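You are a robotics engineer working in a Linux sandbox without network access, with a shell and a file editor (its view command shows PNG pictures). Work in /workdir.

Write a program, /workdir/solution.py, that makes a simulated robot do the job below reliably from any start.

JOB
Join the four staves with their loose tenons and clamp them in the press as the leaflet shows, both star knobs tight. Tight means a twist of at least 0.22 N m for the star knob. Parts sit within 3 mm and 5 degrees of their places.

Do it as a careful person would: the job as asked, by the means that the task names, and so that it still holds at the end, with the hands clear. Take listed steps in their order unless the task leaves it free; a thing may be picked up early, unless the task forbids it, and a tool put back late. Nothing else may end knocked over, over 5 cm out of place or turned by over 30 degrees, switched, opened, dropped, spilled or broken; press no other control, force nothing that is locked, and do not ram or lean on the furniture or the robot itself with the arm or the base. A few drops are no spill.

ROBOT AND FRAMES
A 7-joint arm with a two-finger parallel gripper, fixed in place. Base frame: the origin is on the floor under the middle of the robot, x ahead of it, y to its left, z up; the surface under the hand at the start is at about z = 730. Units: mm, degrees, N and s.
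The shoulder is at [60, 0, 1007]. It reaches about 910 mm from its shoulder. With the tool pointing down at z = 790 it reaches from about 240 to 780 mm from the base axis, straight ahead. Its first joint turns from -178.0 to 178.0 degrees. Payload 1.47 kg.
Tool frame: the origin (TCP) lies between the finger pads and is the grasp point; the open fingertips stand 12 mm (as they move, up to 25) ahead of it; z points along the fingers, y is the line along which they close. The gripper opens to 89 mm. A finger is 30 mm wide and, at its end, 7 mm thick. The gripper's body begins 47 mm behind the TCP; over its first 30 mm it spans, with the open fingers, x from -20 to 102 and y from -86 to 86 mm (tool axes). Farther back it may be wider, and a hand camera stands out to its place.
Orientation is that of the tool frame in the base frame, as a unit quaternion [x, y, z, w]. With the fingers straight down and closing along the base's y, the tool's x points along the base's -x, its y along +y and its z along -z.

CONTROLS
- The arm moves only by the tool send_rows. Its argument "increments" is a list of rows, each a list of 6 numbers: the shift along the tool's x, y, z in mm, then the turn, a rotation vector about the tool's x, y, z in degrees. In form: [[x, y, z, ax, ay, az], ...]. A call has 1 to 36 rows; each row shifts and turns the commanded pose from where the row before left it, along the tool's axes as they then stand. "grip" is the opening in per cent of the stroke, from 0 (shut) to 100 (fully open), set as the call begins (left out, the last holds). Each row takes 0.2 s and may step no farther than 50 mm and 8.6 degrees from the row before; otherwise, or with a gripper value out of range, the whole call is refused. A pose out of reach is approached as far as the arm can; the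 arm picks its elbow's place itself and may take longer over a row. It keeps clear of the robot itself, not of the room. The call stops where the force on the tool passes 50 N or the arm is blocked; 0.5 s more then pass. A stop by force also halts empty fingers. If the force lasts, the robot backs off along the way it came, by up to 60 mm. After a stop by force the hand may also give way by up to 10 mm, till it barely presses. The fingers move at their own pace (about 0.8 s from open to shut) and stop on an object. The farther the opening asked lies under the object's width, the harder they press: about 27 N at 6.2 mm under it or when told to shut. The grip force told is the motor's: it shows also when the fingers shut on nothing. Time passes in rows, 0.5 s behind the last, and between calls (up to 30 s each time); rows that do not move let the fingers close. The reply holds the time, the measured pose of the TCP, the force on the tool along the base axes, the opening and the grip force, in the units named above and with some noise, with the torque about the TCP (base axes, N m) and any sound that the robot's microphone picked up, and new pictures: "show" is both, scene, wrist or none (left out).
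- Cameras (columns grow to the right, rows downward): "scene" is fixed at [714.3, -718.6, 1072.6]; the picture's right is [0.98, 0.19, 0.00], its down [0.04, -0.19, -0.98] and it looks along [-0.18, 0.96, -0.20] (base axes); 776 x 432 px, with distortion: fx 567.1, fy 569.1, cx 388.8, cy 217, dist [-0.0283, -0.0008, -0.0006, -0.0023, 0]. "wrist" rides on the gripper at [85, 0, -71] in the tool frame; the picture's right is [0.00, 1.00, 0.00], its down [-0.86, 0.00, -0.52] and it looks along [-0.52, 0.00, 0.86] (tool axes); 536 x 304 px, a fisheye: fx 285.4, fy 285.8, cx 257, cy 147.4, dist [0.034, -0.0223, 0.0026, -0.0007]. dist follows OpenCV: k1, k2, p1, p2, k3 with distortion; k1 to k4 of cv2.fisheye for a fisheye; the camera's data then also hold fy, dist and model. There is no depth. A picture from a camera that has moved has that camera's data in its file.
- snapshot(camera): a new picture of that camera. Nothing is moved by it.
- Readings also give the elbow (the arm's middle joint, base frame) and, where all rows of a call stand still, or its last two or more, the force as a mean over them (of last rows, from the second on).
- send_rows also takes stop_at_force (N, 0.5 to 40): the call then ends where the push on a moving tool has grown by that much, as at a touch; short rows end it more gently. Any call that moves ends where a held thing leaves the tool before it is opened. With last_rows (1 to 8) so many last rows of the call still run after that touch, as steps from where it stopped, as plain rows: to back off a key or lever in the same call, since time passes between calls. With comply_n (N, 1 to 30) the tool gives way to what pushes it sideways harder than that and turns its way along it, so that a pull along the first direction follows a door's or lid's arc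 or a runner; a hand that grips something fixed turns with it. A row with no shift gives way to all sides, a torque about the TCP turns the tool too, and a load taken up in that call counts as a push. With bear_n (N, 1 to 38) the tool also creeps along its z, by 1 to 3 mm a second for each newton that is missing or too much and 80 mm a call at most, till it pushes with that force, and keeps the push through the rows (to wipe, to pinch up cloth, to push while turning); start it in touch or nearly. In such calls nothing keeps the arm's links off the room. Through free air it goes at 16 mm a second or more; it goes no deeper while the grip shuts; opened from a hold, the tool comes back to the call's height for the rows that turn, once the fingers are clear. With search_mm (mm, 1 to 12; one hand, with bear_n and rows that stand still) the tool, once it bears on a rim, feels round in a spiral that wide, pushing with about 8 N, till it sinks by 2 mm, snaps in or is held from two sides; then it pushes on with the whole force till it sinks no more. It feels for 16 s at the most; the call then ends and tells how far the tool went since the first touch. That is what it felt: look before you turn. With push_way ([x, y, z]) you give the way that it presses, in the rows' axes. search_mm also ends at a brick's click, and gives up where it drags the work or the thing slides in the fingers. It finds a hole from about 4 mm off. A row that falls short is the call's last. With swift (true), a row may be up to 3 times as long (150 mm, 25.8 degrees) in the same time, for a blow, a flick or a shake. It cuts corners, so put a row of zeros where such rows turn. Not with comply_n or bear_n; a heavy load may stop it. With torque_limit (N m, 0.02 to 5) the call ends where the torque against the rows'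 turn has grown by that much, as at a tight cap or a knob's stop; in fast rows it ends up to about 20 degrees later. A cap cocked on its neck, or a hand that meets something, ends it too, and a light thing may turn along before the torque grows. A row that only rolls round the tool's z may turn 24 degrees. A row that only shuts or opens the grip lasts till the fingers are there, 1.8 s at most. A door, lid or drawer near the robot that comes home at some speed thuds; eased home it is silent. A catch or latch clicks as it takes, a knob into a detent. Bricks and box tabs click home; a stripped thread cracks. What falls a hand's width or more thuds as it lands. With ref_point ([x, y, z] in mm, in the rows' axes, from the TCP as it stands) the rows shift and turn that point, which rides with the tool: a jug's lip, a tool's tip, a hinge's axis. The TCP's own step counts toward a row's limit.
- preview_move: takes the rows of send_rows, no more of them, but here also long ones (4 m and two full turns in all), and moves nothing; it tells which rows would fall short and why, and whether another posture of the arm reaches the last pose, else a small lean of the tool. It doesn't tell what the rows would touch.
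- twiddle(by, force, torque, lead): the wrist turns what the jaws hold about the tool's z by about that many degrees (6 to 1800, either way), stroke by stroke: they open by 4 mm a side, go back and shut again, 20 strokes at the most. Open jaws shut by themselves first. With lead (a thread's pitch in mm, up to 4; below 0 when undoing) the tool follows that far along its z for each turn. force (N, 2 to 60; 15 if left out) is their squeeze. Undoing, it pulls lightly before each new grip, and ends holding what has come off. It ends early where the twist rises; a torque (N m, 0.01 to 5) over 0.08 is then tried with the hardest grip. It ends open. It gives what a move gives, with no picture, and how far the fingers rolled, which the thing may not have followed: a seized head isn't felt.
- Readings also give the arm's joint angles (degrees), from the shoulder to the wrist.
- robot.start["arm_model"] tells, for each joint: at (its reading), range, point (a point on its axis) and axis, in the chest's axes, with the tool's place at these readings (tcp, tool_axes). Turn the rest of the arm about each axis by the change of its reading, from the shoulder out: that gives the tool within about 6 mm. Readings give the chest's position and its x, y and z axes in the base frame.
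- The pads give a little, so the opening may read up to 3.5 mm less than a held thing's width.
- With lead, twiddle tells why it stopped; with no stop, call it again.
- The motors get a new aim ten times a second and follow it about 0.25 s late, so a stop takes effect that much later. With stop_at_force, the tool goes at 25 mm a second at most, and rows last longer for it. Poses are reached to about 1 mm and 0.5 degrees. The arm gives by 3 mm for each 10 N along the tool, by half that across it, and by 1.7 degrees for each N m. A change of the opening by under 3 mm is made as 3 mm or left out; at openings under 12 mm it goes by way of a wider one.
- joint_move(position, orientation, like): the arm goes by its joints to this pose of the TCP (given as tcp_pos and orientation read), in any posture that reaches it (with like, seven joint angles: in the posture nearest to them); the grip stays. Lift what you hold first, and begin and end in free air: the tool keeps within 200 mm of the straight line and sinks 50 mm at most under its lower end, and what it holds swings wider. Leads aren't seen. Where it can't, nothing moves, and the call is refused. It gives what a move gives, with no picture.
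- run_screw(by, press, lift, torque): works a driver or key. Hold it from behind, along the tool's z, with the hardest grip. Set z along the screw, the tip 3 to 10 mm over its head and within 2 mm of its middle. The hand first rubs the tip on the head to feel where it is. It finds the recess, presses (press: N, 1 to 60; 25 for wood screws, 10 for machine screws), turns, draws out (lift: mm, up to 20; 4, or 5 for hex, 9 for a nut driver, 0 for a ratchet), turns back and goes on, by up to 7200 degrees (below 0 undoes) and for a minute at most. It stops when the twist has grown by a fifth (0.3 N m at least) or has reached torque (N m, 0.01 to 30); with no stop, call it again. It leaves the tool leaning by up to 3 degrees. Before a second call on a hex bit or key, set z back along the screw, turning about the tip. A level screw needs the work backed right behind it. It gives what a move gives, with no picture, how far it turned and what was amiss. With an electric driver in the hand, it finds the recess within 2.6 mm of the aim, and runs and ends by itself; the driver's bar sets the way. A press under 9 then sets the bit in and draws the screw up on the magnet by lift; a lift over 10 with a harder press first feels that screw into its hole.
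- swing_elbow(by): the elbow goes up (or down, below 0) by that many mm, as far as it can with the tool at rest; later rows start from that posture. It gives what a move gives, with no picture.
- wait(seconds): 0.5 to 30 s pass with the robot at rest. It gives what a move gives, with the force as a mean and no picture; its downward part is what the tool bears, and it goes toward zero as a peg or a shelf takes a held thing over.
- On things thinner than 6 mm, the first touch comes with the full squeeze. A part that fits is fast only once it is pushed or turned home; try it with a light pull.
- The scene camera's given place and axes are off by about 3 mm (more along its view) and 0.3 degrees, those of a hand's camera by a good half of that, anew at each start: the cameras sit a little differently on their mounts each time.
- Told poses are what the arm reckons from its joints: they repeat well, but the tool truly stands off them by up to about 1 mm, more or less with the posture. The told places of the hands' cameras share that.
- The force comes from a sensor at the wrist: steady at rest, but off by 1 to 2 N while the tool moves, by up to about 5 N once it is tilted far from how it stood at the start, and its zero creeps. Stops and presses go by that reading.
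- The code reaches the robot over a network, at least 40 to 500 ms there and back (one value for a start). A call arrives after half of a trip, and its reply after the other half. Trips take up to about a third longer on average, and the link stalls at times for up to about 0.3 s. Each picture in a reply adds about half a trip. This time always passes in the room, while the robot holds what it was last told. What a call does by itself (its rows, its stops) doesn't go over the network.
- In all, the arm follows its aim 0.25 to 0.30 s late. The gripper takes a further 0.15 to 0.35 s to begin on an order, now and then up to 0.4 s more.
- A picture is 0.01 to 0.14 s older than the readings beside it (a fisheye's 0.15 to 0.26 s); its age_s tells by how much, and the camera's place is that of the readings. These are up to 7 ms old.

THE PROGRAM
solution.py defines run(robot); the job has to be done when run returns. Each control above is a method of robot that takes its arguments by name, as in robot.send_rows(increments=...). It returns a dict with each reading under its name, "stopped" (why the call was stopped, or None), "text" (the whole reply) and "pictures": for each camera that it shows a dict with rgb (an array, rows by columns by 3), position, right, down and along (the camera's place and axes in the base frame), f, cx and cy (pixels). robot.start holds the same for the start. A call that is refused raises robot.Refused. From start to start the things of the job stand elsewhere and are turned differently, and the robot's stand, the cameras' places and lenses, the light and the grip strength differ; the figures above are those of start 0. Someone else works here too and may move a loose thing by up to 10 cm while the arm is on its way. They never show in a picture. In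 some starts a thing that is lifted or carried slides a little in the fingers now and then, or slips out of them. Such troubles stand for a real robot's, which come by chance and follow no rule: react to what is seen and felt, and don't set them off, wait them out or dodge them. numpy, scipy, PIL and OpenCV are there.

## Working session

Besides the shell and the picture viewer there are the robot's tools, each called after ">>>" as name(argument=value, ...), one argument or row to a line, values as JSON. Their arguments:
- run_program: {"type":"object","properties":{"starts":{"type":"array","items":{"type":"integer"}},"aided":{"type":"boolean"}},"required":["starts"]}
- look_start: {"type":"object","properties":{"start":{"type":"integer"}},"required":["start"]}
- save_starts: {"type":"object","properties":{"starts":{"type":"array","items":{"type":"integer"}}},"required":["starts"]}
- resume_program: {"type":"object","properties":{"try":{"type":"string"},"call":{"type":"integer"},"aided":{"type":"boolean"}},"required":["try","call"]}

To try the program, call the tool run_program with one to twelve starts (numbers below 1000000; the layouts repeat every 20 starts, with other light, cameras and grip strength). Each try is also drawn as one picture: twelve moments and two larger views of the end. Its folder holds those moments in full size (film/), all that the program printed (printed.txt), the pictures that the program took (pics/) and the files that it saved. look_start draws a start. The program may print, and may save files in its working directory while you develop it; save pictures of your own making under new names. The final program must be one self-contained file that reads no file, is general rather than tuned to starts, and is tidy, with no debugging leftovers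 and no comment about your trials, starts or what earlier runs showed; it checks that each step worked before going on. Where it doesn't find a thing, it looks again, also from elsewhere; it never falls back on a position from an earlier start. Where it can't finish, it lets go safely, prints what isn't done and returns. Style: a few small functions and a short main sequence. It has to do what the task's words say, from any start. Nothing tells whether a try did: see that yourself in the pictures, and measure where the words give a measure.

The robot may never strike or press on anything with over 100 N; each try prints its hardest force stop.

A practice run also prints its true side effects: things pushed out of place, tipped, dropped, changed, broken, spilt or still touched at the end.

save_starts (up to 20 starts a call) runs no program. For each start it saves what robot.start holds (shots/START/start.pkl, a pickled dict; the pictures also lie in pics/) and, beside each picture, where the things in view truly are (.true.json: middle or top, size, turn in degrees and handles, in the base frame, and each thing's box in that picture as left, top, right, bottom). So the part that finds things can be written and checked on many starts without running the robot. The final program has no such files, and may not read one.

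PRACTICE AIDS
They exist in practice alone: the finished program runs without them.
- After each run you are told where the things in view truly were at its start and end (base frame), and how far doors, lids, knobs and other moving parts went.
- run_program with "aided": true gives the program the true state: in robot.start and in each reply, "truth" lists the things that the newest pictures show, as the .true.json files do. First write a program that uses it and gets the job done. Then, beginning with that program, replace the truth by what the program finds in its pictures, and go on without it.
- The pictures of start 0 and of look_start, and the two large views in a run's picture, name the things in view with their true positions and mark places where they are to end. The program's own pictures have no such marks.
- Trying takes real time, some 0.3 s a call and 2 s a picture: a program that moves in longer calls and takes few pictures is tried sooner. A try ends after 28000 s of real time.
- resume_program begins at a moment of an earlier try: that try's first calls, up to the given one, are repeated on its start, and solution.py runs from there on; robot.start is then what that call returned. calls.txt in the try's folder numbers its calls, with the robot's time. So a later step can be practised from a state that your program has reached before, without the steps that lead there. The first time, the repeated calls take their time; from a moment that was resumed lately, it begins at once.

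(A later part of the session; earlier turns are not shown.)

```bash
cd /workdir; cat src/a_geometry.py src/b_parts.py src/e_arm.py
```

```text
"""Stack four staves with loose tenons in the panel press; clamp them with bar, spacers and knobs.

Poses are 4x4 matrices in the base frame (mm, degrees). A thing's own frame lies in the middle
of its top face, with x along its length and z up.
"""
from contextlib import suppress
from copy import copy
from dataclasses import dataclass
from functools import cache
from itertools import product, takewhile
from typing import NamedTuple

import cv2
import numpy as np
from numpy.linalg import inv, norm
from scipy.spatial.transform import Rotation


class Trouble(Exception):
    """A step did not work out."""


def expect(condition, complaint):
    if not condition:
        raise Trouble(complaint)


# ---------------------------------------------------------------- geometry

def rigid(rotation, position):
    pose = np.eye(4)
    pose[:3, :3], pose[:3, 3] = rotation, position
    return pose


def frame(x=0, y=0, z=0, yaw=0, pitch=0, roll=0):
    return rigid(Rotation.from_euler("ZYX", [yaw, pitch, roll], degrees=True).as_matrix(), [x, y, z])


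def from_row(row):
    """The pose for a shift and a rotation vector."""
    return rigid(cv2.Rodrigues(np.radians(row[3:]))[0], row[:3])


def to_row(pose):
    return np.r_[pose[:3, 3], Rotation.from_matrix(pose[:3, :3]).as_rotvec(degrees=True)]


def apply(pose, points):
    return points @ pose[:3, :3].T + pose[:3, 3]


def raised(pose, height):
    return frame(z=height) @ pose


def apart(pose, other):
    return norm((pose - other)[:3, 3])


def unit(vectors):
    return vectors / (norm(vectors, axis=-1, keepdims=True) + 1e-9)


def heading(vector):
    return np.degrees(np.arctan2(vector[1], vector[0]))


def tilt(pose):
    return np.degrees(np.arccos(np.clip(pose[2, 2], -1, 1)))


def lattice(*spans, spacing=9):
    """Points that fill a box, given its span along each axis."""
    return np.array(list(product(*(np.linspace(a, b, 2 + int(abs(b - a) / spacing)) for a, b in spans))))


def rectangle(length, width):
    return np.array([[1, -1], [1, 1], [-1, 1], [-1, -1]]) * [length / 2, width / 2]


def circle(diameter, sides=16, lobes=0):
    angle = np.arange(sides) * 2 * np.pi / sides
    return (diameter / 2 + lobes * np.cos(6 * angle))[:, None] * np.c_[np.cos(angle), np.sin(angle)]


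def oblong(length, width):
    end = circle(width, 8)[[6, 7, 0, 1, 2]] + [(length - width) / 2, 0]
    return np.r_[end, -end]


# ---------------------------------------------------------------- the parts and the job

def prism_edges(outline, wall):
    """Samples on the edges of an upright prism: point, tangent and the normals of both faces."""
    up, samples = np.array([0, 0, 1.0]), []
    corners = np.c_[outline, np.zeros(len(outline))]
    for before, corner, after in zip(np.roll(corners, 1, 0), corners, np.roll(corners, -1, 0)):
        along, count = unit(after - corner), max(1, int(norm(after - corner) ** 0.6))
        side, last_side = np.cross(along, up), np.cross(unit(corner - before), up)
        tops = corner + np.outer((np.arange(count) + 0.8) / (count + 0.6), after - corner)
        samples += [[top, along, up, side if wall else up] for top in tops]
        if wall:
            samples += [[top - wall * up, along, -up, side] for top in tops]
            samples += [[corner - share * wall * up, up, last_side, side] for share in (0.25, 0.5, 0.75)]
    return np.array(samples)


def moved_edges(pose, edges):
    return edges @ pose[:3, :3].T + np.r_[pose[None, :3, 3], np.zeros((3, 3))]


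class Shape:
    """A prism with holes in its top and bottom faces.

    colour: log brightness, log red/green and log green/blue, all against those of the mat.
    wall: how much of the height shows as a side wall. bite: how far the fingers reach down it.
    extras: further solid boxes, as (middle, size).
    """

    def __init__(self, outline, height, colour, holes=(), holes_below=(), wall=None, bite=0, extras=()):
        self.outline, self.height, self.colour, self.bite = outline, height, np.float32(colour), bite
        self.length, self.width = np.ptp(outline, axis=0)
        self.round, self.long = self.length < 1.2 * self.width, self.length > 200
        self.lobed = self.round and np.ptp(norm(outline, axis=1)) > 1
        self.holes, self.holes_below, self.wall = holes, holes_below, wall or height
        self.edges = np.concatenate([prism_edges(outline, self.wall), *(prism_edges(hole, 0) for hole in holes),
                                     *(moved_edges(self.face(2), prism_edges(hole, 0)) for hole in holes_below)])
        self.boxes = [((0, 0, -height / 2), (self.length, self.width, height)), *extras]

    def face(self, quarter):
        """The frame of the top (0), the bottom (2) or a side (1, 3), with z pointing out of it."""
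        return frame(z=-self.height / 2, roll=90 * quarter) @ frame(z=(self.height, self.width)[quarter % 2] / 2)

    def joined(self, *others):
        """This shape with others set on it, each given as (shape, pose)."""
        whole = copy(self)
        for shape, pose in others:
            whole.edges = np.r_[whole.edges, moved_edges(pose, shape.edges)]
            whole.boxes = whole.boxes + [(apply(pose, np.array(middle)), size) for middle, size in shape.boxes]
        return whole

    def points(self):
        return np.r_[self.edges[:, 0], [[0, 0, -self.height]]]


def pair(outline, x):
    return [outline + [x, 0], outline - [x, 0]] if x else []


def stave(height, mortises_above, mortises_below, colour):
    mortise = oblong(20.6, 6.6)
    return Shape(rectangle(228, 18), height, colour, pair(mortise, mortises_above), pair(mortise, mortises_below), bite=22)


def star_knob(colour):
    star = Shape(circle(37, 36, lobes=2.4), 13, colour, [BORE], bite=15)
    knob = star.joined((Shape(circle(18, 12), 10, colour, (), [BORE]), frame(z=-13)))
    knob.height = 23
    return knob


ROD_X, ROD_HEIGHT, BORE = 138, 185, circle(9.4, 8)
RODS = [(Shape(circle(8, 12), ROD_HEIGHT, (0, 0, 0)), frame(x, 0, ROD_HEIGHT)) for x in (-ROD_X, ROD_X)]
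FEET = [((x, 0, -36), (50, 150, 12)) for x in (-110, 110)]
WALL_AND_WINDOW = [((-740, 93, 0), (4000, 200, 2000)), ((0, 70, 500), (1200, 200, 1000)), ((0, 45, 10), (1200, 200, 20))]
SHAPES = {
    "sill": Shape(rectangle(1200, 200), 30, (0, 0, 0), extras=WALL_AND_WINDOW),
    "mat": Shape(rectangle(860, 330), 10, (0, 0, 0), extras=[((0, 0, -60), (3000, 3000, 100))]),
    "leaflet": Shape(rectangle(420, 297), 100, (0.7, 0.41, 0.09), wall=0.5, extras=[((0, 0, 0), (420, 297, 8))]),
    "press": Shape(rectangle(320, 80), 42, (0.63, 0.56, 0.30), [rectangle(228.8, 18.8)], wall=30, extras=FEET).joined(*RODS),
    "block": Shape(rectangle(150, 90), 17, (0.53, 0.51, 0.20)),
    "walnut": stave(42, 70, 0, (-0.24, 0.65, 0.22)),
    "maple": stave(34, 45, 70, (0.87, 0.43, 0.17)),
    "cherry": stave(36, 80, 45, (0.06, 0.92, 0.40)),
    "beech": stave(38, 0, 80, (0.58, 0.60, 0.37)),
    "bar": Shape(rectangle(320, 32), 22, (0.35, 0.61, 0.45), *[pair(circle(10.6, 8), ROD_X)] * 2, bite=17),
    "tenon": Shape(oblong(20, 6), 30, (0.38, 0.62, 0.36), bite=12.5),
    "spacer": Shape(circle(24), 10, (0.72, 0.38, 0.06), [BORE], [BORE], bite=7.5),
    "knob": star_knob((-0.58, 0.37, 0.02)),
}
STAVES, EITHER_WAY_UP = {"walnut", "maple", "cherry", "beech"}, {"bar", "tenon", "spacer"}
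SOCKETS = [frame(x, y, 18) for x in (-50, 0, 50) for y in (-24, 24)]
SILL_FROM_MAT = frame(740, 405, 248)


@dataclass(eq=False)
class Thing:
    """Something on the table.

    base: the thing that it sits in or on and moves with. tries: how often it was sent for.
    missed: it was not where it seemed to be.
    """
    name: str
    pose: np.ndarray
    base: "Thing" = None
    tries: int = 0
    missed: bool = False

    @property
    def shape(self):
        return SHAPES[self.name]


class Step(NamedTuple):
    """A part's top goes to (x, 0, z) in the frame of a landmark; its slot, tenons or rods take it in by depth."""
    part: str
    landmark: str
    x: float
    z: float
    depth: float


BOARD = [
    Step("walnut", "press", 0, 30, 12), Step("tenon", "walnut", -70, 15, 15), Step("tenon", "walnut", 70, 15, 15),
    Step("maple", "press", 0, 64, 15), Step("tenon", "maple", -45, 15, 15), Step("tenon", "maple", 45, 15, 15),
    Step("cherry", "press", 0, 100, 15), Step("tenon", "cherry", -80, 15, 15), Step("tenon", "cherry", 80, 15, 15),
    Step("beech", "press", 0, 138, 15),
]
CLAMP = [
    Step("bar", "press", 0, 160, 47),
    Step("spacer", "press", -ROD_X, 170, 25), Step("spacer", "press", ROD_X, 170, 25),
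    Step("knob", "press", -ROD_X, 201, 7.5), Step("knob", "press", ROD_X, 201, 7.5),
]


# ---------------------------------------------------------------- the arm and its hand

STROKE = 89
STILL = [0.0] * 6


def fingertip(opening):
    return 25 - 13 * (opening / STROKE) ** 3


@cache
def hand_points(opening):
    """Points that fill the fingers, their links, the gripper's body, the camera and the wrist, in the tool's frame."""
    gap, tip = opening / 2, fingertip(opening)
    half = [((-15, 15), (gap, gap + 7), (tip - 13, tip)), ((-15, 15), (gap, gap + 14), (-12, tip - 13)),
            ((-15, 15), (gap, gap + 20), (-22, -12)), ((-15, 15), (gap, gap + 32), (-32, -20)),
            ((-15, 15), (0, 52 + 0.39 * opening), (-75, -32)), ((-35, 35), (0, 50), (-150, -45)),
            ((-56, -35), (0, 18), (-120, -82)), ((72, 108), (0, 18), (-100, -62))]
    points = np.concatenate([lattice(*spans) for spans in half])
    return np.r_[points, points * [1, -1, 1], lattice((-45, 45), (-45, 45), (-260, -150), spacing=31)]


class Arm:
    """The robot, with its latest readings, the pose it was last told, the part in its hand and the walls it keeps off."""

    def __init__(self, robot):
        self.robot, self.model = robot, {key: np.array(value) for key, value in robot.start["arm_model"].items()}
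        self.chest = rigid(np.transpose(robot.start["chest axes"]), robot.start["chest position"])
        self.part, self.hold, self.walls = None, None, []
        self.read(robot.start)
        camera = robot.start["pictures"]["wrist"]
        axes = Rotation.from_matrix([camera[axis] for axis in ("right", "down", "along")]).as_matrix().T
        self.aim, self.mount = self.pose, inv(self.pose) @ rigid(axes, camera["position"])

    def read(self, reply):
        self.pose = rigid(Rotation.from_quat(reply["orientation"]).as_matrix(), reply["tcp_pos"])
        self.opening, self.squeezing, self.twist = reply["opening"], reply["finger_force"] > 5, reply["moment"][2]
        self.angles, self.stopped = np.array(reply["joint angles"]), reply["stopped"] or ""
        if self.stopped:
            self.aim = self.pose
        if self.part and ("left the tool" in self.stopped or self.opening < 3):
            part, self.part = self.part, None
            if norm((self.pose - part.pose)[:2, 3]) > 40:
                part.pose, part.base, part.missed = self.pose @ inv(self.hold), None, True
            raise Trouble(f"the {part.name} slipped out of the fingers")

    def call(self, control, **arguments):
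        self.read(getattr(self.robot, control)(**arguments))

    def load(self):
        """Points that fill the held part, in the tool's frame."""
        return apply(inv(self.hold), self.part.shape.points()) if self.part else np.zeros((0, 3))

    def chain(self, angles):
        """The tool's pose at these joint angles, and a point and the direction of each joint's axis."""
        pose, points, axes = self.chest, [], []
        for point, axis, turn in zip(self.model["point"], self.model["axis"], angles - self.model["at"]):
            points.append(apply(pose, point))
            axes.append(pose[:3, :3] @ axis)
            spin = cv2.Rodrigues(axis * np.radians(turn))[0]
            pose = pose @ rigid(spin, point - spin @ point)
        return pose @ rigid(self.model["tool_axes"].T, self.model["tcp"]), np.array(points), np.array(axes)

    def solve(self, goal):
        """Joint angles for a pose, with the elbow up and well short of stretched; None if there are none."""
        azimuth = heading(goal[:3, 3] - SHOULDER)
        angles = np.array([azimuth, 10, 0, 100, 0, 60, (azimuth - heading(goal[:, 1]) + 90) % 360 - 180])
        free, (low, high) = [0, 1, 3, 4, 5, 6], self.model["range"].T
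        for _ in range(25):
            pose, points, axes = self.chain(angles)
            error = np.r_[(goal - pose)[:3, 3], 200 * cv2.Rodrigues(goal[:3, :3] @ pose[:3, :3].T)[0].ravel()]
            if norm(error) < 0.5:
                angles[6] = (angles[6] + 180) % 360 - 180
                return angles if angles[3] > 36 and np.all((low + 3 < angles) & (angles < high - 3)) else None
            slopes = np.c_[np.cross(axes, pose[:3, 3] - points), 200 * axes][free]
            step = np.degrees(np.linalg.solve(slopes @ slopes.T + 25 * np.eye(6), slopes @ error))
            angles[free] += step * min(1, 20 / np.abs(step).max())
        return None

    def send(self, rows, **options):
        self.call("send_rows", increments=np.array(rows).tolist(), **options)

    def glide(self, *poses, step=50, turn=8, **options):
        """Go through the poses in straight lines, in one call."""
        rows = []
        for pose in poses:
            change = to_row(inv(self.aim) @ pose)
            count = int(max(norm(change[:3]) / step, norm(change[3:]) / turn)) + 1
            way = [from_row(change * index / count) for index in range(count + 1)]
            rows += [to_row(inv(here) @ there) for here, there in zip(way, way[1:])]
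            self.aim = pose
        self.send(rows + [STILL], **options)

    def go(self, *poses, **options):
        """Glide through free air and make sure of the last pose."""
        self.glide(*poses, **options)
        if not self.stopped and apart(self.pose, poses[-1]) > 1.5:
            self.aim = self.pose
            self.glide(poses[-1], **options)
        expect(not self.stopped and apart(self.pose, poses[-1]) < 4, "the hand was held up on its way")

    def swing(self, goal):
        """Go by the joints; close to the robot's own body the last bit goes in a straight line. Returns whether it can."""
        turn, outward = Rotation.from_matrix(goal[:3, :3]).as_quat(), unit((goal[:3, 3] - SHOULDER)[:2])
        for shift in range(0, 150, 30):
            self.aim = stop = frame(*shift * outward) @ goal
            with suppress(self.robot.Refused):
                if (angles := self.solve(stop)) is not None:
                    self.call("joint_move", position=stop[:3, 3].tolist(), orientation=turn.tolist(), like=angles.tolist())
                    expect(apart(self.pose, stop) < 10, "the arm was held up on its way")
                    if shift:
                        self.go(goal)
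                    return True
        return False

    def grip(self, opening):
        self.send([STILL], grip=min(100, 100 * opening / STROKE))

    def look(self):
        """A view past the fingers and their load."""
        self.call("wait", seconds=0.5)
        view = View(self.robot.snapshot(camera="wrist")["pictures"]["wrist"], self.pose @ self.mount)
        finger = lattice((-17, 17), (self.opening / 2 - 1, self.opening / 2 + 22), (-45, fingertip(self.opening) + 2))
        for side in (1, -1):
            view.hide(apply(self.pose, finger * [1, side, 1]))
        if self.part:
            view.hide(apply(self.pose, self.load() * [1, 1.2, 1]))
        return view
```

```bash
cd /workdir; cat src/c_vision.py src/d_find.py
```

```text
# ---------------------------------------------------------------- fitting shapes to pictures

class View:
    """A wrist picture in colours relative to the mat's, and the pose of the camera that took it."""

    def __init__(self, picture, camera):
        self.lens, self.camera = picture, camera
        self.image = cv2.GaussianBlur(picture["rgb"].astype(np.float32), (0, 0), 0.6) + 10
        red, green, blue = self.image.transpose(2, 0, 1)
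        teal = (green > 1.15 * red) & (green ** 2 > 1.15 * red * blue)
        self.shows_mat = teal.mean() > 0.02
        self.image /= np.median(self.image[teal], 0) if self.shows_mat else np.float32([66, 99, 105])

    def hide(self, points):
        """Blank out what lies behind a solid with these points."""
        hull = cv2.convexHull(np.int32(self.pixels(apply(inv(self.camera), points)).round()))
        cv2.fillConvexPoly(self.image, hull, (np.nan,) * 3)

    def pixels(self, points):
        """Fisheye projection of points given in the camera's frame."""
        angle = np.arctan2(norm(points[..., :2], axis=-1), points[..., 2])
        radius = angle * np.polyval([*self.lens["dist"][3::-1], 1], angle ** 2)
        scale, centre = [self.lens["f"], self.lens["fy"]], [self.lens["cx"], self.lens["cy"]]
        return np.float32(unit(points[..., :2]) * radius[..., None] * scale + centre)

    def sample(self, points):
        """The colours at a grid of points given in the camera's frame; nan where they do not show."""
        if not points.size:
            return points
        return cv2.remap(self.image, self.pixels(points), None, cv2.INTER_LINEAR, borderValue=(np.nan,) * 3)


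def strongest_steps(colours, places, reach):
    """For rows of colours sampled at half-pixel places: where each row's edge is, and how clear (0 to 1)."""
    slope = norm(colours[:, 2:] - colours[:, :-2], axis=2)
    before, here, after, places = slope[:, :-2], slope[:, 1:-1], slope[:, 2:], places[2:-2]
    contrast = np.where((here >= before) & (here >= after), here / colours[:, 2:-2].mean(2), 0)
    best = np.arange(len(here)), (contrast / (contrast + 0.15) * np.exp(-0.7 * (places / reach) ** 2)).argmax(1)
    fraction = np.clip((after - before)[best] / ((2 * here - before - after)[best] + 1e-6), -1, 1)
    return places[best[1]] + fraction / 4, contrast[best] ** 2 / (contrast[best] ** 2 + 0.1 ** 2)


def unblocked(points, eye, boxes):
    """Which points are seen from the eye past all the boxes."""
    middles, sizes = np.array(boxes).transpose(1, 0, 2)[:, :, None]
    ends = [(middles + side * (sizes / 2 - 1) - points) / (eye - points + 1e-9) for side in (-1, 1)]
    return np.all(np.maximum(np.minimum(*ends).max(2), 0) > np.maximum(*ends).min(2), axis=0)


def edge_offsets(view, shape, pose, reach):
    """Search across the visible edges of a thing, whose pose is given in the camera's frame.

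    Returns for each sample the offset of the edge in pixels, its clarity, and how that offset
    answers to a small move of the thing (6 values) and of the camera (6 more).
    """
    points, tangents, *faces = shape.edges.transpose(1, 0, 2)
    rays = points - inv(pose)[:3, 3]
    facing = sum((rays * face).sum(1) < 0 for face in faces)
    shown = (facing == 1) | (facing == 2) & (np.abs(tangents[:, 2]) < 0.5)
    if len(shape.boxes) > 1:
        shown &= unblocked(points, inv(pose)[:3, 3], shape.boxes)
    points, across = points[shown], unit(np.cross(rays, tangents))[shown]
    pixel = norm(rays[shown], axis=1, keepdims=True) / view.lens["f"]
    places = np.arange(-reach - 1, reach + 1.1, 0.5)
    colours = view.sample(apply(pose, points[:, None] + (across * pixel)[:, None] * places[:, None]))
    seen = np.isfinite(colours).all((1, 2))
    turned = across @ pose[:3, :3].T
    answer = np.c_[across, np.radians(np.cross(points, across)),
                   -turned, -np.radians(np.cross(apply(pose, points), turned))] / pixel
    return *strongest_steps(colours[seen], places, reach), answer[seen]


def fit(views, shape, guess, spread, reaches=(6, 4, 3, 2, 2)):
    """Pull a shape's edges onto those in the views.

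    spread: how far the guess (6 values) and the camera's mount (6 more, if given) may be off.
    Returns the share of the edges that were met, along both level axes, the pose, and the mount's correction.
    """
    free, change, prior = len(spread), np.zeros(12), np.diag(1 / np.square(spread))
    for reach in reaches:
        pose, mount = guess @ from_row(change[:6]), from_row(change[6:])
        found = [edge_offsets(view, shape, inv(view.camera @ mount) @ pose, reach) for view in views]
        offset, clarity, answer = (np.concatenate(column) for column in zip(*found))
        answer, step = answer[:, :free], np.zeros(free)
        for width in reach * np.array([1, 0.5, 0.25, 0.2]):
            weighted = answer.T * clarity / (1 + ((offset - answer @ step) / width) ** 2) ** 2
            step = np.linalg.solve(weighted @ answer + prior, weighted @ offset - prior @ change[:free])
        change[:free] += step
    met = clarity * np.exp(-(offset - answer @ step) ** 2)
    level = np.delete(unit(answer[:, :3]) ** 2, np.abs(guess[2, :3]).argmax(), 1)
    share = np.sqrt(np.prod((met @ level + met.sum() / (2 * len(met) + 10)) / (level.sum(0) + 1)))
    return share, guess @ from_row(change[:6]), from_row(change[6:])


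# ---------------------------------------------------------------- finding things

TABLE_HEIGHT, SHOULDER = 730, np.array([60, 0, 0])
COLOUR_AXES = np.float32([[1 / 3, 1 / 3, 1 / 3], [1, -1, 0], [0, 1, -1]])
# Pairs of points just inside and just outside the outline of a tenon that lies flat.
TENON_RIM = np.array([[(12, y), (18, y)] for y in (-6, 0, 6)] + [[(x, 7), (x, 13)] for x in (-11, -4, 4, 11)])
TENON_RIM = np.r_[TENON_RIM, -TENON_RIM]


def score_of(entry):
    return entry[0]


def best_of(scored):
    return max(scored, key=score_of)[1]


def room(points, things, upward=4):
    """How far each point stays from the things; a gap above a thing counts `upward` times."""
    gaps = np.full(len(points), 1e3)
    for thing in things:
        local = apply(inv(thing.pose), points)
        for middle, size in thing.shape.boxes:
            outside = np.maximum(np.abs(local - middle) - np.divide(size, 2), 0) * [1, 1, upward]
            gaps = np.minimum(gaps, norm(outside, axis=1))
    return gaps


def on_bench(points, things):
    """Which points lie over the bench, and not behind the leaflet."""
    along, inward, _ = np.moveaxis(apply(inv(things[0].pose), points), -1, 0)
    sheets = [apply(inv(thing.pose), points) for thing in things if thing.name == "leaflet"]
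    hidden = np.any([(np.abs(local[..., 0]) < 280) & (local[..., 2] < 0) for local in sheets], axis=0)
    return (np.abs(along) < 545) & (-200 < inward) & (inward < 385) & ~hidden


def grid(plane, span, cell):
    return apply(plane, np.dstack(np.meshgrid(*(np.arange(-side / 2, side / 2, cell) for side in span), [0])))


def blend(views, points, measure, unseen):
    """A measure of the colours that the views show at a grid of points; the closer views count more."""
    total, weights = unseen * 0.02, 0.02
    for view in views:
        seen = np.float32(apply(inv(view.camera), points))
        value = measure(np.log(view.sample(seen)) @ COLOUR_AXES.T)
        weight = np.isfinite(value) * (400 / norm(seen, axis=2)) ** 4
        total, weights = total + np.nan_to_num(value) * weight, weights + weight
    return np.float32(total / weights)


def colour_map(views, shape, points):
    """How well the views agree that the points of a grid have a shape's colour (0 to 1).

    The woods differ mostly in brightness; the round parts are known by their hue, in light or shade.
    """
    def likeness(colours):
        off = (colours - shape.colour) / np.float32([0.4 if shape.round else 0.25, 0.06, 0.06])
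        return np.log(0.1 + np.exp(-0.5 * (off ** 2).sum(2)))

    return np.exp(blend(views, points, likeness, np.log(0.1))) - 0.1


def stand_out(picture, outline):
    """How far a face of this outline (in cells) would stand out from its surroundings, at each cell."""
    half = int(np.abs(outline).max()) + 7
    face = np.zeros((2 * half + 1,) * 2, np.float32)
    cv2.fillPoly(face, [np.int32(16 * (outline + half))], 1, shift=4)
    rim = cv2.dilate(face, np.ones((9, 9))) - cv2.dilate(face, np.ones((3, 3)))
    inside, around = (cv2.filter2D(picture, -1, k / k.sum()) for k in (face, rim))
    return inside * (1 - around) ** 2


def spots(views, shape, outline, plane, span, allowed=lambda points: True, cell=3):
    """The likeliest places of a shape's face with this outline in a rectangle of a plane, as (score, pose)."""
    points = grid(plane, span, cell)
    picture = colour_map(views, shape, points)
    length, width = np.ptp(outline, axis=0)
    yaws = [0] if length < 1.2 * width else np.arange(0, 180, 3)
    scores = np.array([stand_out(picture, outline @ frame(yaw=-yaw)[:2, :2] / cell) for yaw in yaws])
    best = (scores.max(0).ravel() * allowed(points.reshape(-1, 3))).reshape(picture.shape)
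    enough = max(0.05, 0.4 * best.max())
    for _ in range(8):
        score, (column, row) = cv2.minMaxLoc(best)[1::2]
        if score > enough:
            yield score, rigid(plane[:3, :3], points[row, column]) @ frame(yaw=yaws[scores[:, row, column].argmax()])
        cv2.circle(best, (column, row), int(max(length / 3, 30) / cell), 0, -1)


def ground(points, things):
    """The height of the upright things under each point."""
    heights = np.zeros(len(points))
    for thing in things:
        local = apply(inv(thing.pose), points)
        for middle, size in thing.shape.boxes if tilt(thing.pose) < 5 else ():
            over = np.all(np.abs(local - middle)[:, :2] < np.divide(size[:2], 2) - 2, axis=1)
            heights = np.maximum(heights, over * (thing.pose[2, 3] + middle[2] + size[2] / 2))
    return heights


def set_down(shape, middle, level):
    """The pose of a shape whose middle has this place and turn, once it has sunk onto a level or onto levels per point."""
    pose = middle @ frame(z=shape.height / 2)
    return raised(pose, np.max(level - apply(pose, shape.points())[:, 2]))


def ring_guesses(shape, spot, others):
    """The ways in which a spacer or a knob may rest at a spot: flat, leaning, on its rim or on its back."""
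    ways = [(0, 0)] + [(yaw, lean) for yaw in range(0, 360, 30) for lean in (44, 90)]
    phases = {0: (0,), 44: (0,), 90: (0,)}
    if shape.lobed:
        ways, phases = ways + [(0, 180)], {0: (0, 20, 40), 44: (0, 30), 90: (30,), 180: (0, 20, 40)}
    spot = frame(*spot[:3, 3], heading(spot[:3, 3] - SHOULDER))
    levels = np.unique(ground(apply(spot, np.c_[circle(shape.length + 8), np.zeros(16)]), others))
    return [set_down(shape, spot @ frame(yaw=yaw, pitch=lean) @ frame(yaw=phase), level)
            for yaw, lean in ways for phase in phases[lean] for level in levels[:2]]


def bar_guesses(shape, spot, turn, others):
    """The ways in which an oblong thing, turned so, may rest near a spot: level, or with one end up on something."""
    def on_ground(middle):
        return set_down(shape, middle, ground(apply(middle @ frame(z=shape.height / 2), shape.points()), others))

    leans = np.arange(-15, 16, 1.5) if shape.long and shape.bite and abs(turn[2, 0]) < 0.5 else (0,)
    reach = np.array([-8, 0, 8]) * (1 if shape.length > 100 else 0.4)
    return [min((on_ground(spot @ frame(x, 0.6 * y, pitch=lean) @ turn) for lean in leans),
                key=lambda pose: pose[2, 3] - pose[2, 2] * shape.height / 2) for x, y in product(reach, reach)]


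def lies_flat(pose):
    return np.abs(pose[2, :3]).max() > np.cos(np.radians(1.2))


def refit(views, shape, guess):
    """(share of edges met, pose) of a thing near a guess; what lies flat stays so."""
    up = np.abs(guess[2, :3]).round()
    spread = np.r_[4 - 3.9 * up, 0.001 + 8 * up] if lies_flat(guess) else [4, 4, 4, 6, 6, 8]
    return fit(views, shape, guess, spread)[:2]


def nearest(views, pose, count=3):
    return sorted(views, key=lambda view: apart(view.camera, pose))[:count]


def find_tenon(views, others, plane, span, cell=1.5):
    """(score, pose) of a tenon that lies flat: an oblong that is lighter and warmer than its surroundings all round."""
    shape, points = SHAPES["tenon"], grid(plane, span, cell)
    level = ground(points.reshape(-1, 3), others).reshape(points.shape[:2])
    points[..., 2] = level + shape.width
    glow = cv2.GaussianBlur(blend(views, points, lambda colours: colours @ np.float32([1, 0, 4]), 3), (3, 3), 0)
    free = (cv2.dilate(level, np.ones((11, 11))) < level + 12) & on_bench(points, others)
    likely = free * np.where(level > plane[2, 3] + 23, 0.7, 1) * (colour_map(views, shape, points) + 0.01) ** 0.2
    found = []
    for yaw in range(0, 180, 10):
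        offsets = np.int32((TENON_RIM @ frame(yaw=-yaw)[:2, :2] / cell).round())
        steps = np.array([np.subtract(*(np.roll(glow, -offset, (1, 0)) for offset in across)) for across in offsets]).clip(0)
        score, (column, row) = cv2.minMaxLoc(np.exp(np.log(0.03 + steps / (steps + 0.1)).mean(0)) * likely)[1::2]
        middle = rigid(plane[:3, :3], points[row, column] - [0, 0, shape.width / 2]) @ frame(yaw=yaw + 90, roll=90)
        found.append((score, (score, middle @ frame(z=shape.height / 2))))
    score, pose = best_of(found)
    return score ** 1.6, refit(nearest(views, pose), shape, pose)[1]


def find(views, name, others, around=None, lifts=(0,)):
    """(share of edges met, pose) of a thing that is none of the others, anywhere by the mat or around a pose.

    lifts: how far above the mat it may lie.
    """
    shape, mat = SHAPES[name], others[0]
    plane, span = mat.pose @ frame(0, 90, -4), (1200, 660)
    if around is not None:
        plane[:2, 3], span = around[:2, 3], (shape.length + 300,) * 2
    if name == "tenon":
        return find_tenon(views, others, plane, span)
    postures = [(frame(), shape.outline, shape.height + lift) for lift in lifts]
    if shape.bite and not shape.round:
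        postures += [(frame(roll=90), rectangle(shape.length, shape.height), shape.width + lift) for lift in lifts]
    if name in STAVES:
        postures += [(frame(pitch=end), rectangle(shape.height, shape.width), shape.length) for end in (90, -90)]

    def allowed(points):
        free = [room(points + [0, 0, rise], others[1:], 1) > 0.4 * shape.width for rise in (6, 90)]
        free += [norm((points - twin.pose[:3, 3])[:, :2], axis=1) > shape.width for twin in others if twin.name == name]
        return np.all(free, axis=0) & on_bench(points, others)

    found = [(0, (0, None))]
    for turn, outline, height in postures:
        for score, spot in spots(views, shape, outline, raised(plane, height), span, allowed):
            for guess in ring_guesses(shape, spot, others) if shape.round else bar_guesses(shape, spot, turn, others):
                met, pose = refit(nearest(views, spot), shape, guess)
                points = apply(pose, shape.points())
                rests = abs(np.min(points[:, 2] - ground(points, others))) < 3 and lies_flat(guess) == lies_flat(pose)
                if rests and allowed(points.mean(0)[None])[0]:
                    found.append((met * score ** 0.3 * (1 if lies_flat(pose) else 0.9), (met, pose)))
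    return best_of(found)


def brightness(view, points):
    """The log brightness of points against the mat's; nan where the view does not show them."""
    return np.log(view.sample(apply(inv(view.camera), points)[None])[0]).mean(1)


def fills_hole(views, tenon):
    """Whether a tenon stands at this pose; if not, its dark hole shows."""
    return any(brightness(view, apply(tenon, np.outer([0, -7, -15], [0, 0, 1]))).min() > -0.18 for view in views)


def darkness_of_holes(views, shape, pose):
    """How well a stave's mortises show where this pose would have them."""
    total = 0
    for view, (quarter, holes) in product(views, ((0, shape.holes), (2, shape.holes_below))):
        face = pose @ shape.face(quarter)
        for hole in holes:
            points = apply(face, np.r_[hole.mean(0), 0] + np.outer([0, -18, 18], [1, 0, 0]))
            (inside, *beside), ray = brightness(view, points), view.camera[:3, 3] - points[0]
            weight = max(unit(ray) @ face[:3, 2] - 0.2, 0) * (400 / norm(ray)) ** 2
            total += weight * np.nan_to_num(0.82 - np.exp(inside - np.mean(beside)))
    return total


def find_mat(views):
    """The mat, with its y pointing away from the robot."""
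    shape, fits = SHAPES["mat"], []
    for _, spot in spots(views, shape, shape.outline, frame(300, 0, TABLE_HEIGHT + shape.height), (1600, 2000), cell=10):
        spot = spot @ frame(yaw=180 * (spot[:2, 1] @ spot[:2, 3] < 0))
        fits += [fit(views, shape, spot @ frame(x, y, yaw=yaw), [15, 15, 0.3, 0.001, 0.001, 3], (12, 8, 5, 3, 2))
                 for x, y, yaw in product((-12, 0, 12), (-8, 8), (-1.5, 1.5))]
    expect(fits, "the mat is not in sight")
    return Thing("mat", best_of(fits))


def find_leaflet(views, mat):
    """The leaflet that leans behind the mat, found by where its paper begins: a list of one thing, or none."""
    shape = SHAPES["leaflet"]
    points = grid(mat.pose @ frame(0, 240, -8), (1400, 240), 3)
    strip = cv2.blur(colour_map(views, shape, points), (int(shape.length / 3), 6), borderType=cv2.BORDER_CONSTANT)
    score, (column, row) = cv2.minMaxLoc(strip[6:] - 2 * strip[:-6])[1::2]
    foot = rigid(mat.pose[:3, :3], points[row + 3, column])
    fits = [fit(views, shape, foot @ frame(x, roll=63) @ frame(y=shape.width / 2), [20, 3, 5, 0.3, 0.1, 1], (10, 7, 5, 3, 2))
            for x in range(-30, 31, 15)]
    return [Thing("leaflet", best_of(fits))] if score > 0.08 else []
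```

```bash
cd /workdir; cat src/f_plan.py src/g_look.py
```

```text
# ---------------------------------------------------------------- planning grasps

TRAVEL_HEIGHT = 1025
STRAIGHT_LIFT, HOVER, LOOKOUT = 30, 60, 90
RELEASE = 14
# The ways to put a part down, as (pitch, roll), the handiest first. From a lean it drops flat.
POSTURES = {"spacer": [(0, 0), (35, 0), (90, 0)], "knob": [(0, 0), (10, 0), (48, 0), (90, 0), (180, 0)],
            "bar": [(0, 0), (0, 51), (0, 90)], "tenon": [(0, 0), (0, 90)], "stave": [(0, 0), (90, 0), (0, 90), (0, 180)]}


class Grasp(NamedTuple):
    """hold is the tool's pose in the frame of the face it comes from; the jaws close along that frame's y."""
    cost: float
    face: np.ndarray
    hold: np.ndarray
    width: float
    opening: float
    thin: bool


@cache
def grasps(shape):
    """The ways to take a part between the fingers, the plainest first."""
    if shape.round:
        faces, leans = product((0, 2), range(0, 360, 30)), (0, 10, -10, 20, -20, 30, -30, 45, 55, 65, -65, 80, -80)
        ways = [*product(leans, (0,), (0,), (1, 0.7)), *product(leans[:3], (7, -7), (0,), (1, 0.7)),
                *product(leans[-2:], (0,), (12, -12), (1,))]
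    elif shape.long:
        faces, leans = product(range(4), (0, 180)), (0, 8, -8, 16, -16, 24, 32, 45)
        ways = list(product(leans, (0, 20, 40, 65, 90), (0, 8, -8), (1,)))
    else:
        faces, leans = [*product((0, 2), (0, 180)), *product((1, 3), (0, 90, 180, 270))], (0, 8, -8, 16, -16, 24, 32, 45, 55, 62)
        ways = list(product(leans, (0, 5, 9), (0,), (1,)))
    found = []
    for quarter, twist in faces:
        face = shape.face(quarter) @ frame(yaw=twist)
        length, width, thickness = np.ptp(apply(inv(face), shape.points()), axis=0).round()
        for lean, shift, roll, depth in ways:
            side, beyond = -1 if lean < 0 else 1, max(15 - abs(lean) / 3, 4 - abs(lean) / 9)
            bite = shape.bite * depth + (shape.height - shape.wall) * (quarter == 2)
            corner = frame(side * beyond + shift, 0, -min(bite, thickness - 1), roll=roll)
            hold = corner @ frame(pitch=180 + lean) @ frame(15 * side, 0, -fingertip(width))
            cost = abs(lean) / 4 + 25 * abs(shift) / shape.length + abs(roll) + 20 * (1 - depth)
            cost += 30 * (shape.round and width > shape.width + 2) + 40 * (shift > 50 or thickness < 8 and shift > length / 3)
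            found += [Grasp(cost + tight, face, hold, width, width + play, thickness < 8) for tight, play in ((0, 22), (4, 11))]
    return sorted(found, key=lambda grasp: grasp.cost)


def settled(face, hold):
    """The tool's pose in the part's frame, once the jaws have centred the part and turned its sides flat."""
    return face @ frame(hold[0, 3], 0, hold[2, 3], pitch=np.degrees(np.arctan2(hold[0, 2], hold[2, 2])))


def alike(part, pose):
    """A pose of a part, and the others that will do as well."""
    sides = [pose, pose @ part.shape.face(2)] if part.name in EITHER_WAY_UP else [pose]
    return [side @ frame(yaw=yaw) for side in sides for yaw in range(0, 360, 30 if part.shape.round else 180)]


def resting_poses(part, things):
    """For each posture of a part, its poses on the freest spots of the mat in easy reach.

    Chance has a say in their order, so that a part which still lies awkwardly is turned another way next time.
    """
    mat, shape = things[0], part.shape
    places = apply(mat.pose, lattice((-380, 380), (-110, 110), (0, 0), spacing=20)[::2])
    strain = np.abs(norm((places - SHOULDER)[:, :2], axis=1) - 470) / 8
    for pitch, roll in POSTURES.get(part.name, POSTURES["stave"]):
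        poses = []
        for yaw in range(0, 1 if shape.round and not pitch else 360, 30):
            pose = set_down(shape, frame(yaw=heading(mat.pose[:, 0]) + yaw, pitch=pitch, roll=roll), 0)
            points = places[:, None] + apply(pose, shape.points()[::7])
            free = room(points.reshape(-1, 3), things[1:], 1).reshape(len(places), -1).min(1)
            ease = np.where(free > 12, np.minimum(free, 100) - strain, -np.inf)
            poses.append((ease.max() + np.random.uniform(0, 30), frame(*places[ease.argmax()]) @ pose))
        poses.sort(key=score_of, reverse=True)
        yield [same for ease, pose in poses if ease > -np.inf for same in alike(part, pose)]


def drawn_in(arm, pose):
    """The pose, moved toward the robot as far as it takes to reach it and to keep well off the walls."""
    inward = unit((SHOULDER - pose[:3, 3])[:2])
    poses = (frame(*inward * shift) @ pose for shift in range(0, 300, 20))
    clear = (near for near in poses if room(apply(near, hand_points(STROKE)), arm.walls, 0.4).min() > 30)
    return next((near for near in clear if arm.solve(near) is not None), pose)


def way_up(arm, tool, load):
    """Poses that lead from the tool's up to where hand and load clear everything on the table."""
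    rise = TRAVEL_HEIGHT - apply(tool, np.r_[hand_points(0), load])[:, 2].min()
    heights = [STRAIGHT_LIFT, *np.linspace(HOVER, max(rise, HOVER), 5)]
    return [raised(tool, STRAIGHT_LIFT)] + [drawn_in(arm, raised(tool, height)) for height in heights]


def travel(arm, goal, splits=3):
    """Swing to a pose high over the table; in stages, if the load would swing too wide otherwise."""
    if not arm.swing(goal):
        angles = arm.solve(goal)
        expect(arm.part and splits and angles is not None, "a place is out of reach")
        halfway = arm.chain((arm.angles + angles) / 2)[0]
        for pose in (way_up(arm, halfway, arm.load())[-1], goal):
            travel(arm, pose, splits - 1)


def crowding(arm, tool, points, things):
    """How close things come to the arm and to points that ride on the tool; infinite if there is no room."""
    points = apply(tool, points)
    if points[:, 2].min() < TABLE_HEIGHT - 3 or (angles := arm.solve(tool)) is None:
        return np.inf
    joints = arm.chain(angles)[1]
    limbs = np.r_[np.linspace(joints[3], joints[5], 8), np.linspace(joints[6], apply(tool, np.array([0, 0, -247])), 4)]
    from_robot = norm((points - SHOULDER)[:, :2], axis=1).min() - 80
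    from_walls = room(points, arm.walls, 1).min() - 8
    gap = min(room(points, things).min(), room(limbs, things + arm.walls, 1).min() - 58, from_robot, from_walls)
    return np.inf if gap < 2 else max(0, 30 / gap - 3) + max(0, 52 - angles[3]) / 4


def awkwardness(arm, tool, opening, part, hold, things):
    """The cost of taking or leaving a part with the tool at a pose, the way up from there included."""
    hand = hand_points(opening)
    cost = crowding(arm, tool, hand, things)
    if cost < np.inf:
        load = apply(inv(hold), part.shape.points())
        loaded = hand if part.shape.round or part.name == "bar" else np.r_[hand, load]
        cost += max(crowding(arm, pose, loaded if index > 2 else hand, things) for index, pose in enumerate(way_up(arm, tool, load)))
    return cost


def slants(poses, hold):
    """For each pose of a part, the cost of the tool's slant: it should point down, with its jaws closing level."""
    _, across, down, _ = (np.reshape(poses, (-1, 4, 4))[:, 2] @ hold).T
    lean = np.degrees(np.arccos(np.clip(-down, -1, 1)))
    return np.where((lean < 72) & (np.abs(across) < 0.7), 40 * np.abs(across) + np.maximum(lean - 45, 0), np.inf).round()


def easiest_goal(arm, part, hold, width, goals, things):
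    """(cost, pose) of the goal at which a held part is left most easily."""
    best = np.inf, None
    for slant, goal in sorted(zip(slants(goals, hold), goals), key=score_of)[:30]:
        if slant + 0.5 < score_of(best):
            best = min(best, (slant + awkwardness(arm, goal @ hold, width + RELEASE, part, hold, things), goal), key=score_of)
    return best


def easiest_grasp(arm, part, goals, things, limit=120):
    """The grasp with which a part is best taken and brought to one of the goals; None if none costs less than the limit."""
    best = None
    for grasp in takewhile(lambda grasp: grasp.cost < limit, grasps(part.shape)):
        hold, held = grasp.face @ grasp.hold, settled(grasp.face, grasp.hold)
        cost, least_more = grasp.cost + slants(part.pose, hold)[0], slants(goals, held).min(initial=np.inf)
        if cost + least_more < limit:
            cost += awkwardness(arm, part.pose @ hold, grasp.opening, part, hold, things)
        if cost + least_more < limit:
            cost += score_of(easiest_goal(arm, part, held, grasp.width, goals, things))
            if cost < limit:
                limit, best = cost, grasp
    return best


# ---------------------------------------------------------------- looking around

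LOOSE = ["block", "walnut", "maple", "cherry", "bar", "beech", "spacer", "spacer", "knob", "knob"]
SEEN, SURE = 0.33, 0.55
LIFTS = (0, 22, 44)


def named(things, name):
    return next(thing for thing in things if thing.name == name)


def besides(things, thing):
    return [other for other in things if other is not thing and other.base is not thing]


def place_at(things, thing, pose):
    """Note where a thing is now; what sits in or on it has gone along."""
    riders = [rider for rider in things if rider.base is thing]
    if riders and pose[:3, 0] @ thing.pose[:3, 0] < 0:
        pose = pose @ frame(yaw=180)
    for rider in riders:
        rider.pose = pose @ inv(thing.pose) @ rider.pose
    thing.pose = pose


def with_riders(things, thing):
    """A thing's shape, partly hidden by whatever sits in or on it."""
    shape = thing.shape.joined(*((rider.shape, inv(thing.pose) @ rider.pose) for rider in things if rider.base is thing))
    shape.edges = thing.shape.edges
    return shape


def recognise(views, shape, pose):
    """(share of edges met, pose) of a thing that should be at a pose. A knob may have turned."""
    return max((refit(views, shape, pose @ frame(yaw=yaw)) for yaw in ((0, 20, -20) if shape.lobed else (0,))), key=score_of)


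def correct(views, things, thing):
    """Take a thing's exact pose from a close look. Returns whether it was seen where expected."""
    met, pose = recognise(views, with_riders(things, thing), thing.pose)
    if there := met > SEEN and apart(pose, thing.pose) < 8:
        place_at(things, thing, pose)
    return there


def tenon_shows(views, things, tenon):
    """Whether a tenon clearly lies flat at its pose, by its edges or by its colour."""
    score, pose = find(views, "tenon", besides(things, tenon), tenon.pose)
    near = min(apart(pose, same) for same in alike(tenon, tenon.pose)) < 10
    return max(score * near, score_of(refit(views, tenon.shape, tenon.pose))) > SURE


def look_down(arm, azimuth, radius):
    low = frame(*SHOULDER[:2], 900, azimuth) @ frame(np.clip(radius, 330, 610), yaw=-90, pitch=210)
    travel(arm, way_up(arm, low, arm.load())[-1])
    return arm.look()


def sweep(arm, radius):
    """Views along an arc over the table, to both sides as far as the mat and the arm go."""
    views, start = [], heading(arm.pose[:3, 3] - SHOULDER)
    step = -20 if start > 0 else 20
    for azimuths in (np.arange(start, 6 * step, step), np.arange(start - step, -6 * step, -step)):
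        with suppress(Trouble):
            for azimuth in azimuths:
                views.append(look_down(arm, azimuth, radius))
                if not views[-1].shows_mat and any(view.shows_mat for view in views):
                    break
    return views


def look_at(arm, pose, sides=(40, -100)):
    """Views of a place from above, taken so far to its sides."""
    offset = pose[:2, 3] - SHOULDER[:2]
    return [look_down(arm, heading(offset) + np.degrees(side / max(330, norm(offset))), norm(offset)) for side in sides]


def seek(arm, name, others, views, met, pose):
    """The pose of a thing, given the best match so far. While in doubt, look closer, then over the whole table."""
    for radius in (560, 400, None):
        if met < SURE and pose is not None:
            views += look_at(arm, pose)
            met, pose = find(views[-2:], name, others, pose, LIFTS)
        if met < SURE and radius:
            views += sweep(arm, radius)
            met, pose = find(views, name, others, None, LIFTS)
    expect(met > SEEN, f"the {name} is nowhere to be seen")
    return pose


def locate(arm, things, thing):
    """Look at a thing where it was, and for it if it has gone. Of a stave, also see which way up it is."""
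    others, shape, views = besides(things, thing), thing.shape, look_at(arm, thing.pose)
    match = (0, None) if shape.round or thing.missed else refit(views, with_riders(things, thing), thing.pose)
    thing.missed = False
    if SEEN < score_of(match) < SURE and thing.name in STAVES:
        match = max(match, refit(views, shape, match[1] @ shape.face(2)), key=score_of)
    if score_of(match) < SURE:
        match = max(match, find(views, thing.name, others, thing.pose), key=score_of)
    pose = seek(arm, thing.name, others, views, *match)
    if thing.name in STAVES:
        if abs(pose[2, 2]) < 0.5:
            views += [view for side in (170, -170) for view in look_at(arm, pose @ frame(z=side), (-30,))]
        if darkness_of_holes(views, shape, pose @ shape.face(2)) > darkness_of_holes(views, shape, pose) + 0.05:
            pose = pose @ shape.face(2)
    place_at(things, thing, pose)
    return views


def calibrate(arm, press):
    """Find how the camera sits on its mount from views of the press from both ends, far and near."""
    views, spread = [], [5, 5, 2, 0.01, 0.01, 2, 3, 3, 3, 0.3, 0.3, 0.3]

    def adjust():
        met, pose, correction = fit(views, press.shape, press.pose, spread, (20, 16, 12, 8, 6, 4, 3, 2, 2, 2))
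        expect(met > SURE, "the views of the press do not agree")
        return pose, correction

    for end in (press.pose, press.pose @ frame(yaw=180)):
        high, level, low = end @ frame(30, 0, 268, pitch=210), end @ frame(0, 0, 268, pitch=180), end @ frame(0, 0, 100, pitch=180)
        if arm.solve(low) is not None:
            for pose in (high, level):
                travel(arm, drawn_in(arm, pose))
                views.append(arm.look())
            adjust()
            arm.go(low)
            views.append(arm.look())
            arm.go(drawn_in(arm, level))
    expect(views, "the press is out of reach")
    press.pose, correction = adjust()
    arm.mount = arm.mount @ correction
    return correction


def survey(arm, things):
    """Find everything on the table."""
    views = sweep(arm, 500)
    mat = find_mat(views)
    things[:], arm.walls = [mat, *find_leaflet(views, mat)], [Thing("sill", mat.pose @ SILL_FROM_MAT)]
    for name in ["press"] + LOOSE:
        things.append(Thing(name, seek(arm, name, things, views, *find(views, name, things))))
        if name == "press":
            correction = calibrate(arm, things[-1])
            for view in views:
                view.camera = view.camera @ correction
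            mat.pose[2, 3] = things[-1].pose[2, 3] - things[-1].shape.height
            mat.pose = refit(views, mat.shape, mat.pose)[1]
    block = named(things, "block")
    things += [Thing("tenon", block.pose @ socket, block) for socket in SOCKETS]


def locate_press(arm, things):
    """Look for the press around where it was. Returns the views."""
    press = named(things, "press")
    views, shape = look_at(arm, press.pose, (130, -170)), with_riders(things, press)
    match = refit(views, shape, press.pose)
    if score_of(match) < SURE:
        guesses = (press.pose @ frame(x, y, yaw=yaw) for x, y, yaw in product(range(-100, 101, 25), range(-110, 111, 11), (-4, 4)))
        rough = best_of(fit(views, shape, guess, [15, 8, 0.1, 0.001, 0.001, 4], (12, 8, 5, 3)) for guess in guesses)
        match = refit(views, shape, rough)
    expect(score_of(match) > SEEN, "the press is nowhere to be seen")
    place_at(things, press, match[1])
    return views


def watch_press(arm, things):
    """See from beside the press, past whatever is in the hand, where exactly it stands. Returns the views."""
    press, poses = named(things, "press"), []
    for end in (press.pose, press.pose @ frame(yaw=180)):
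        aside = -130 * np.sign(end[:2, 1] @ end[:2, 3])
        poses.append(way_up(arm, end @ frame(-70, aside, pitch=180), arm.load())[-1])
    travel(arm, min(poses, key=lambda pose: (arm.solve(pose) is None, -pose[:3, 0] @ arm.pose[:3, 0])))
    views = [arm.look()]
    return views if correct(views, things, press) else locate_press(arm, things)
```

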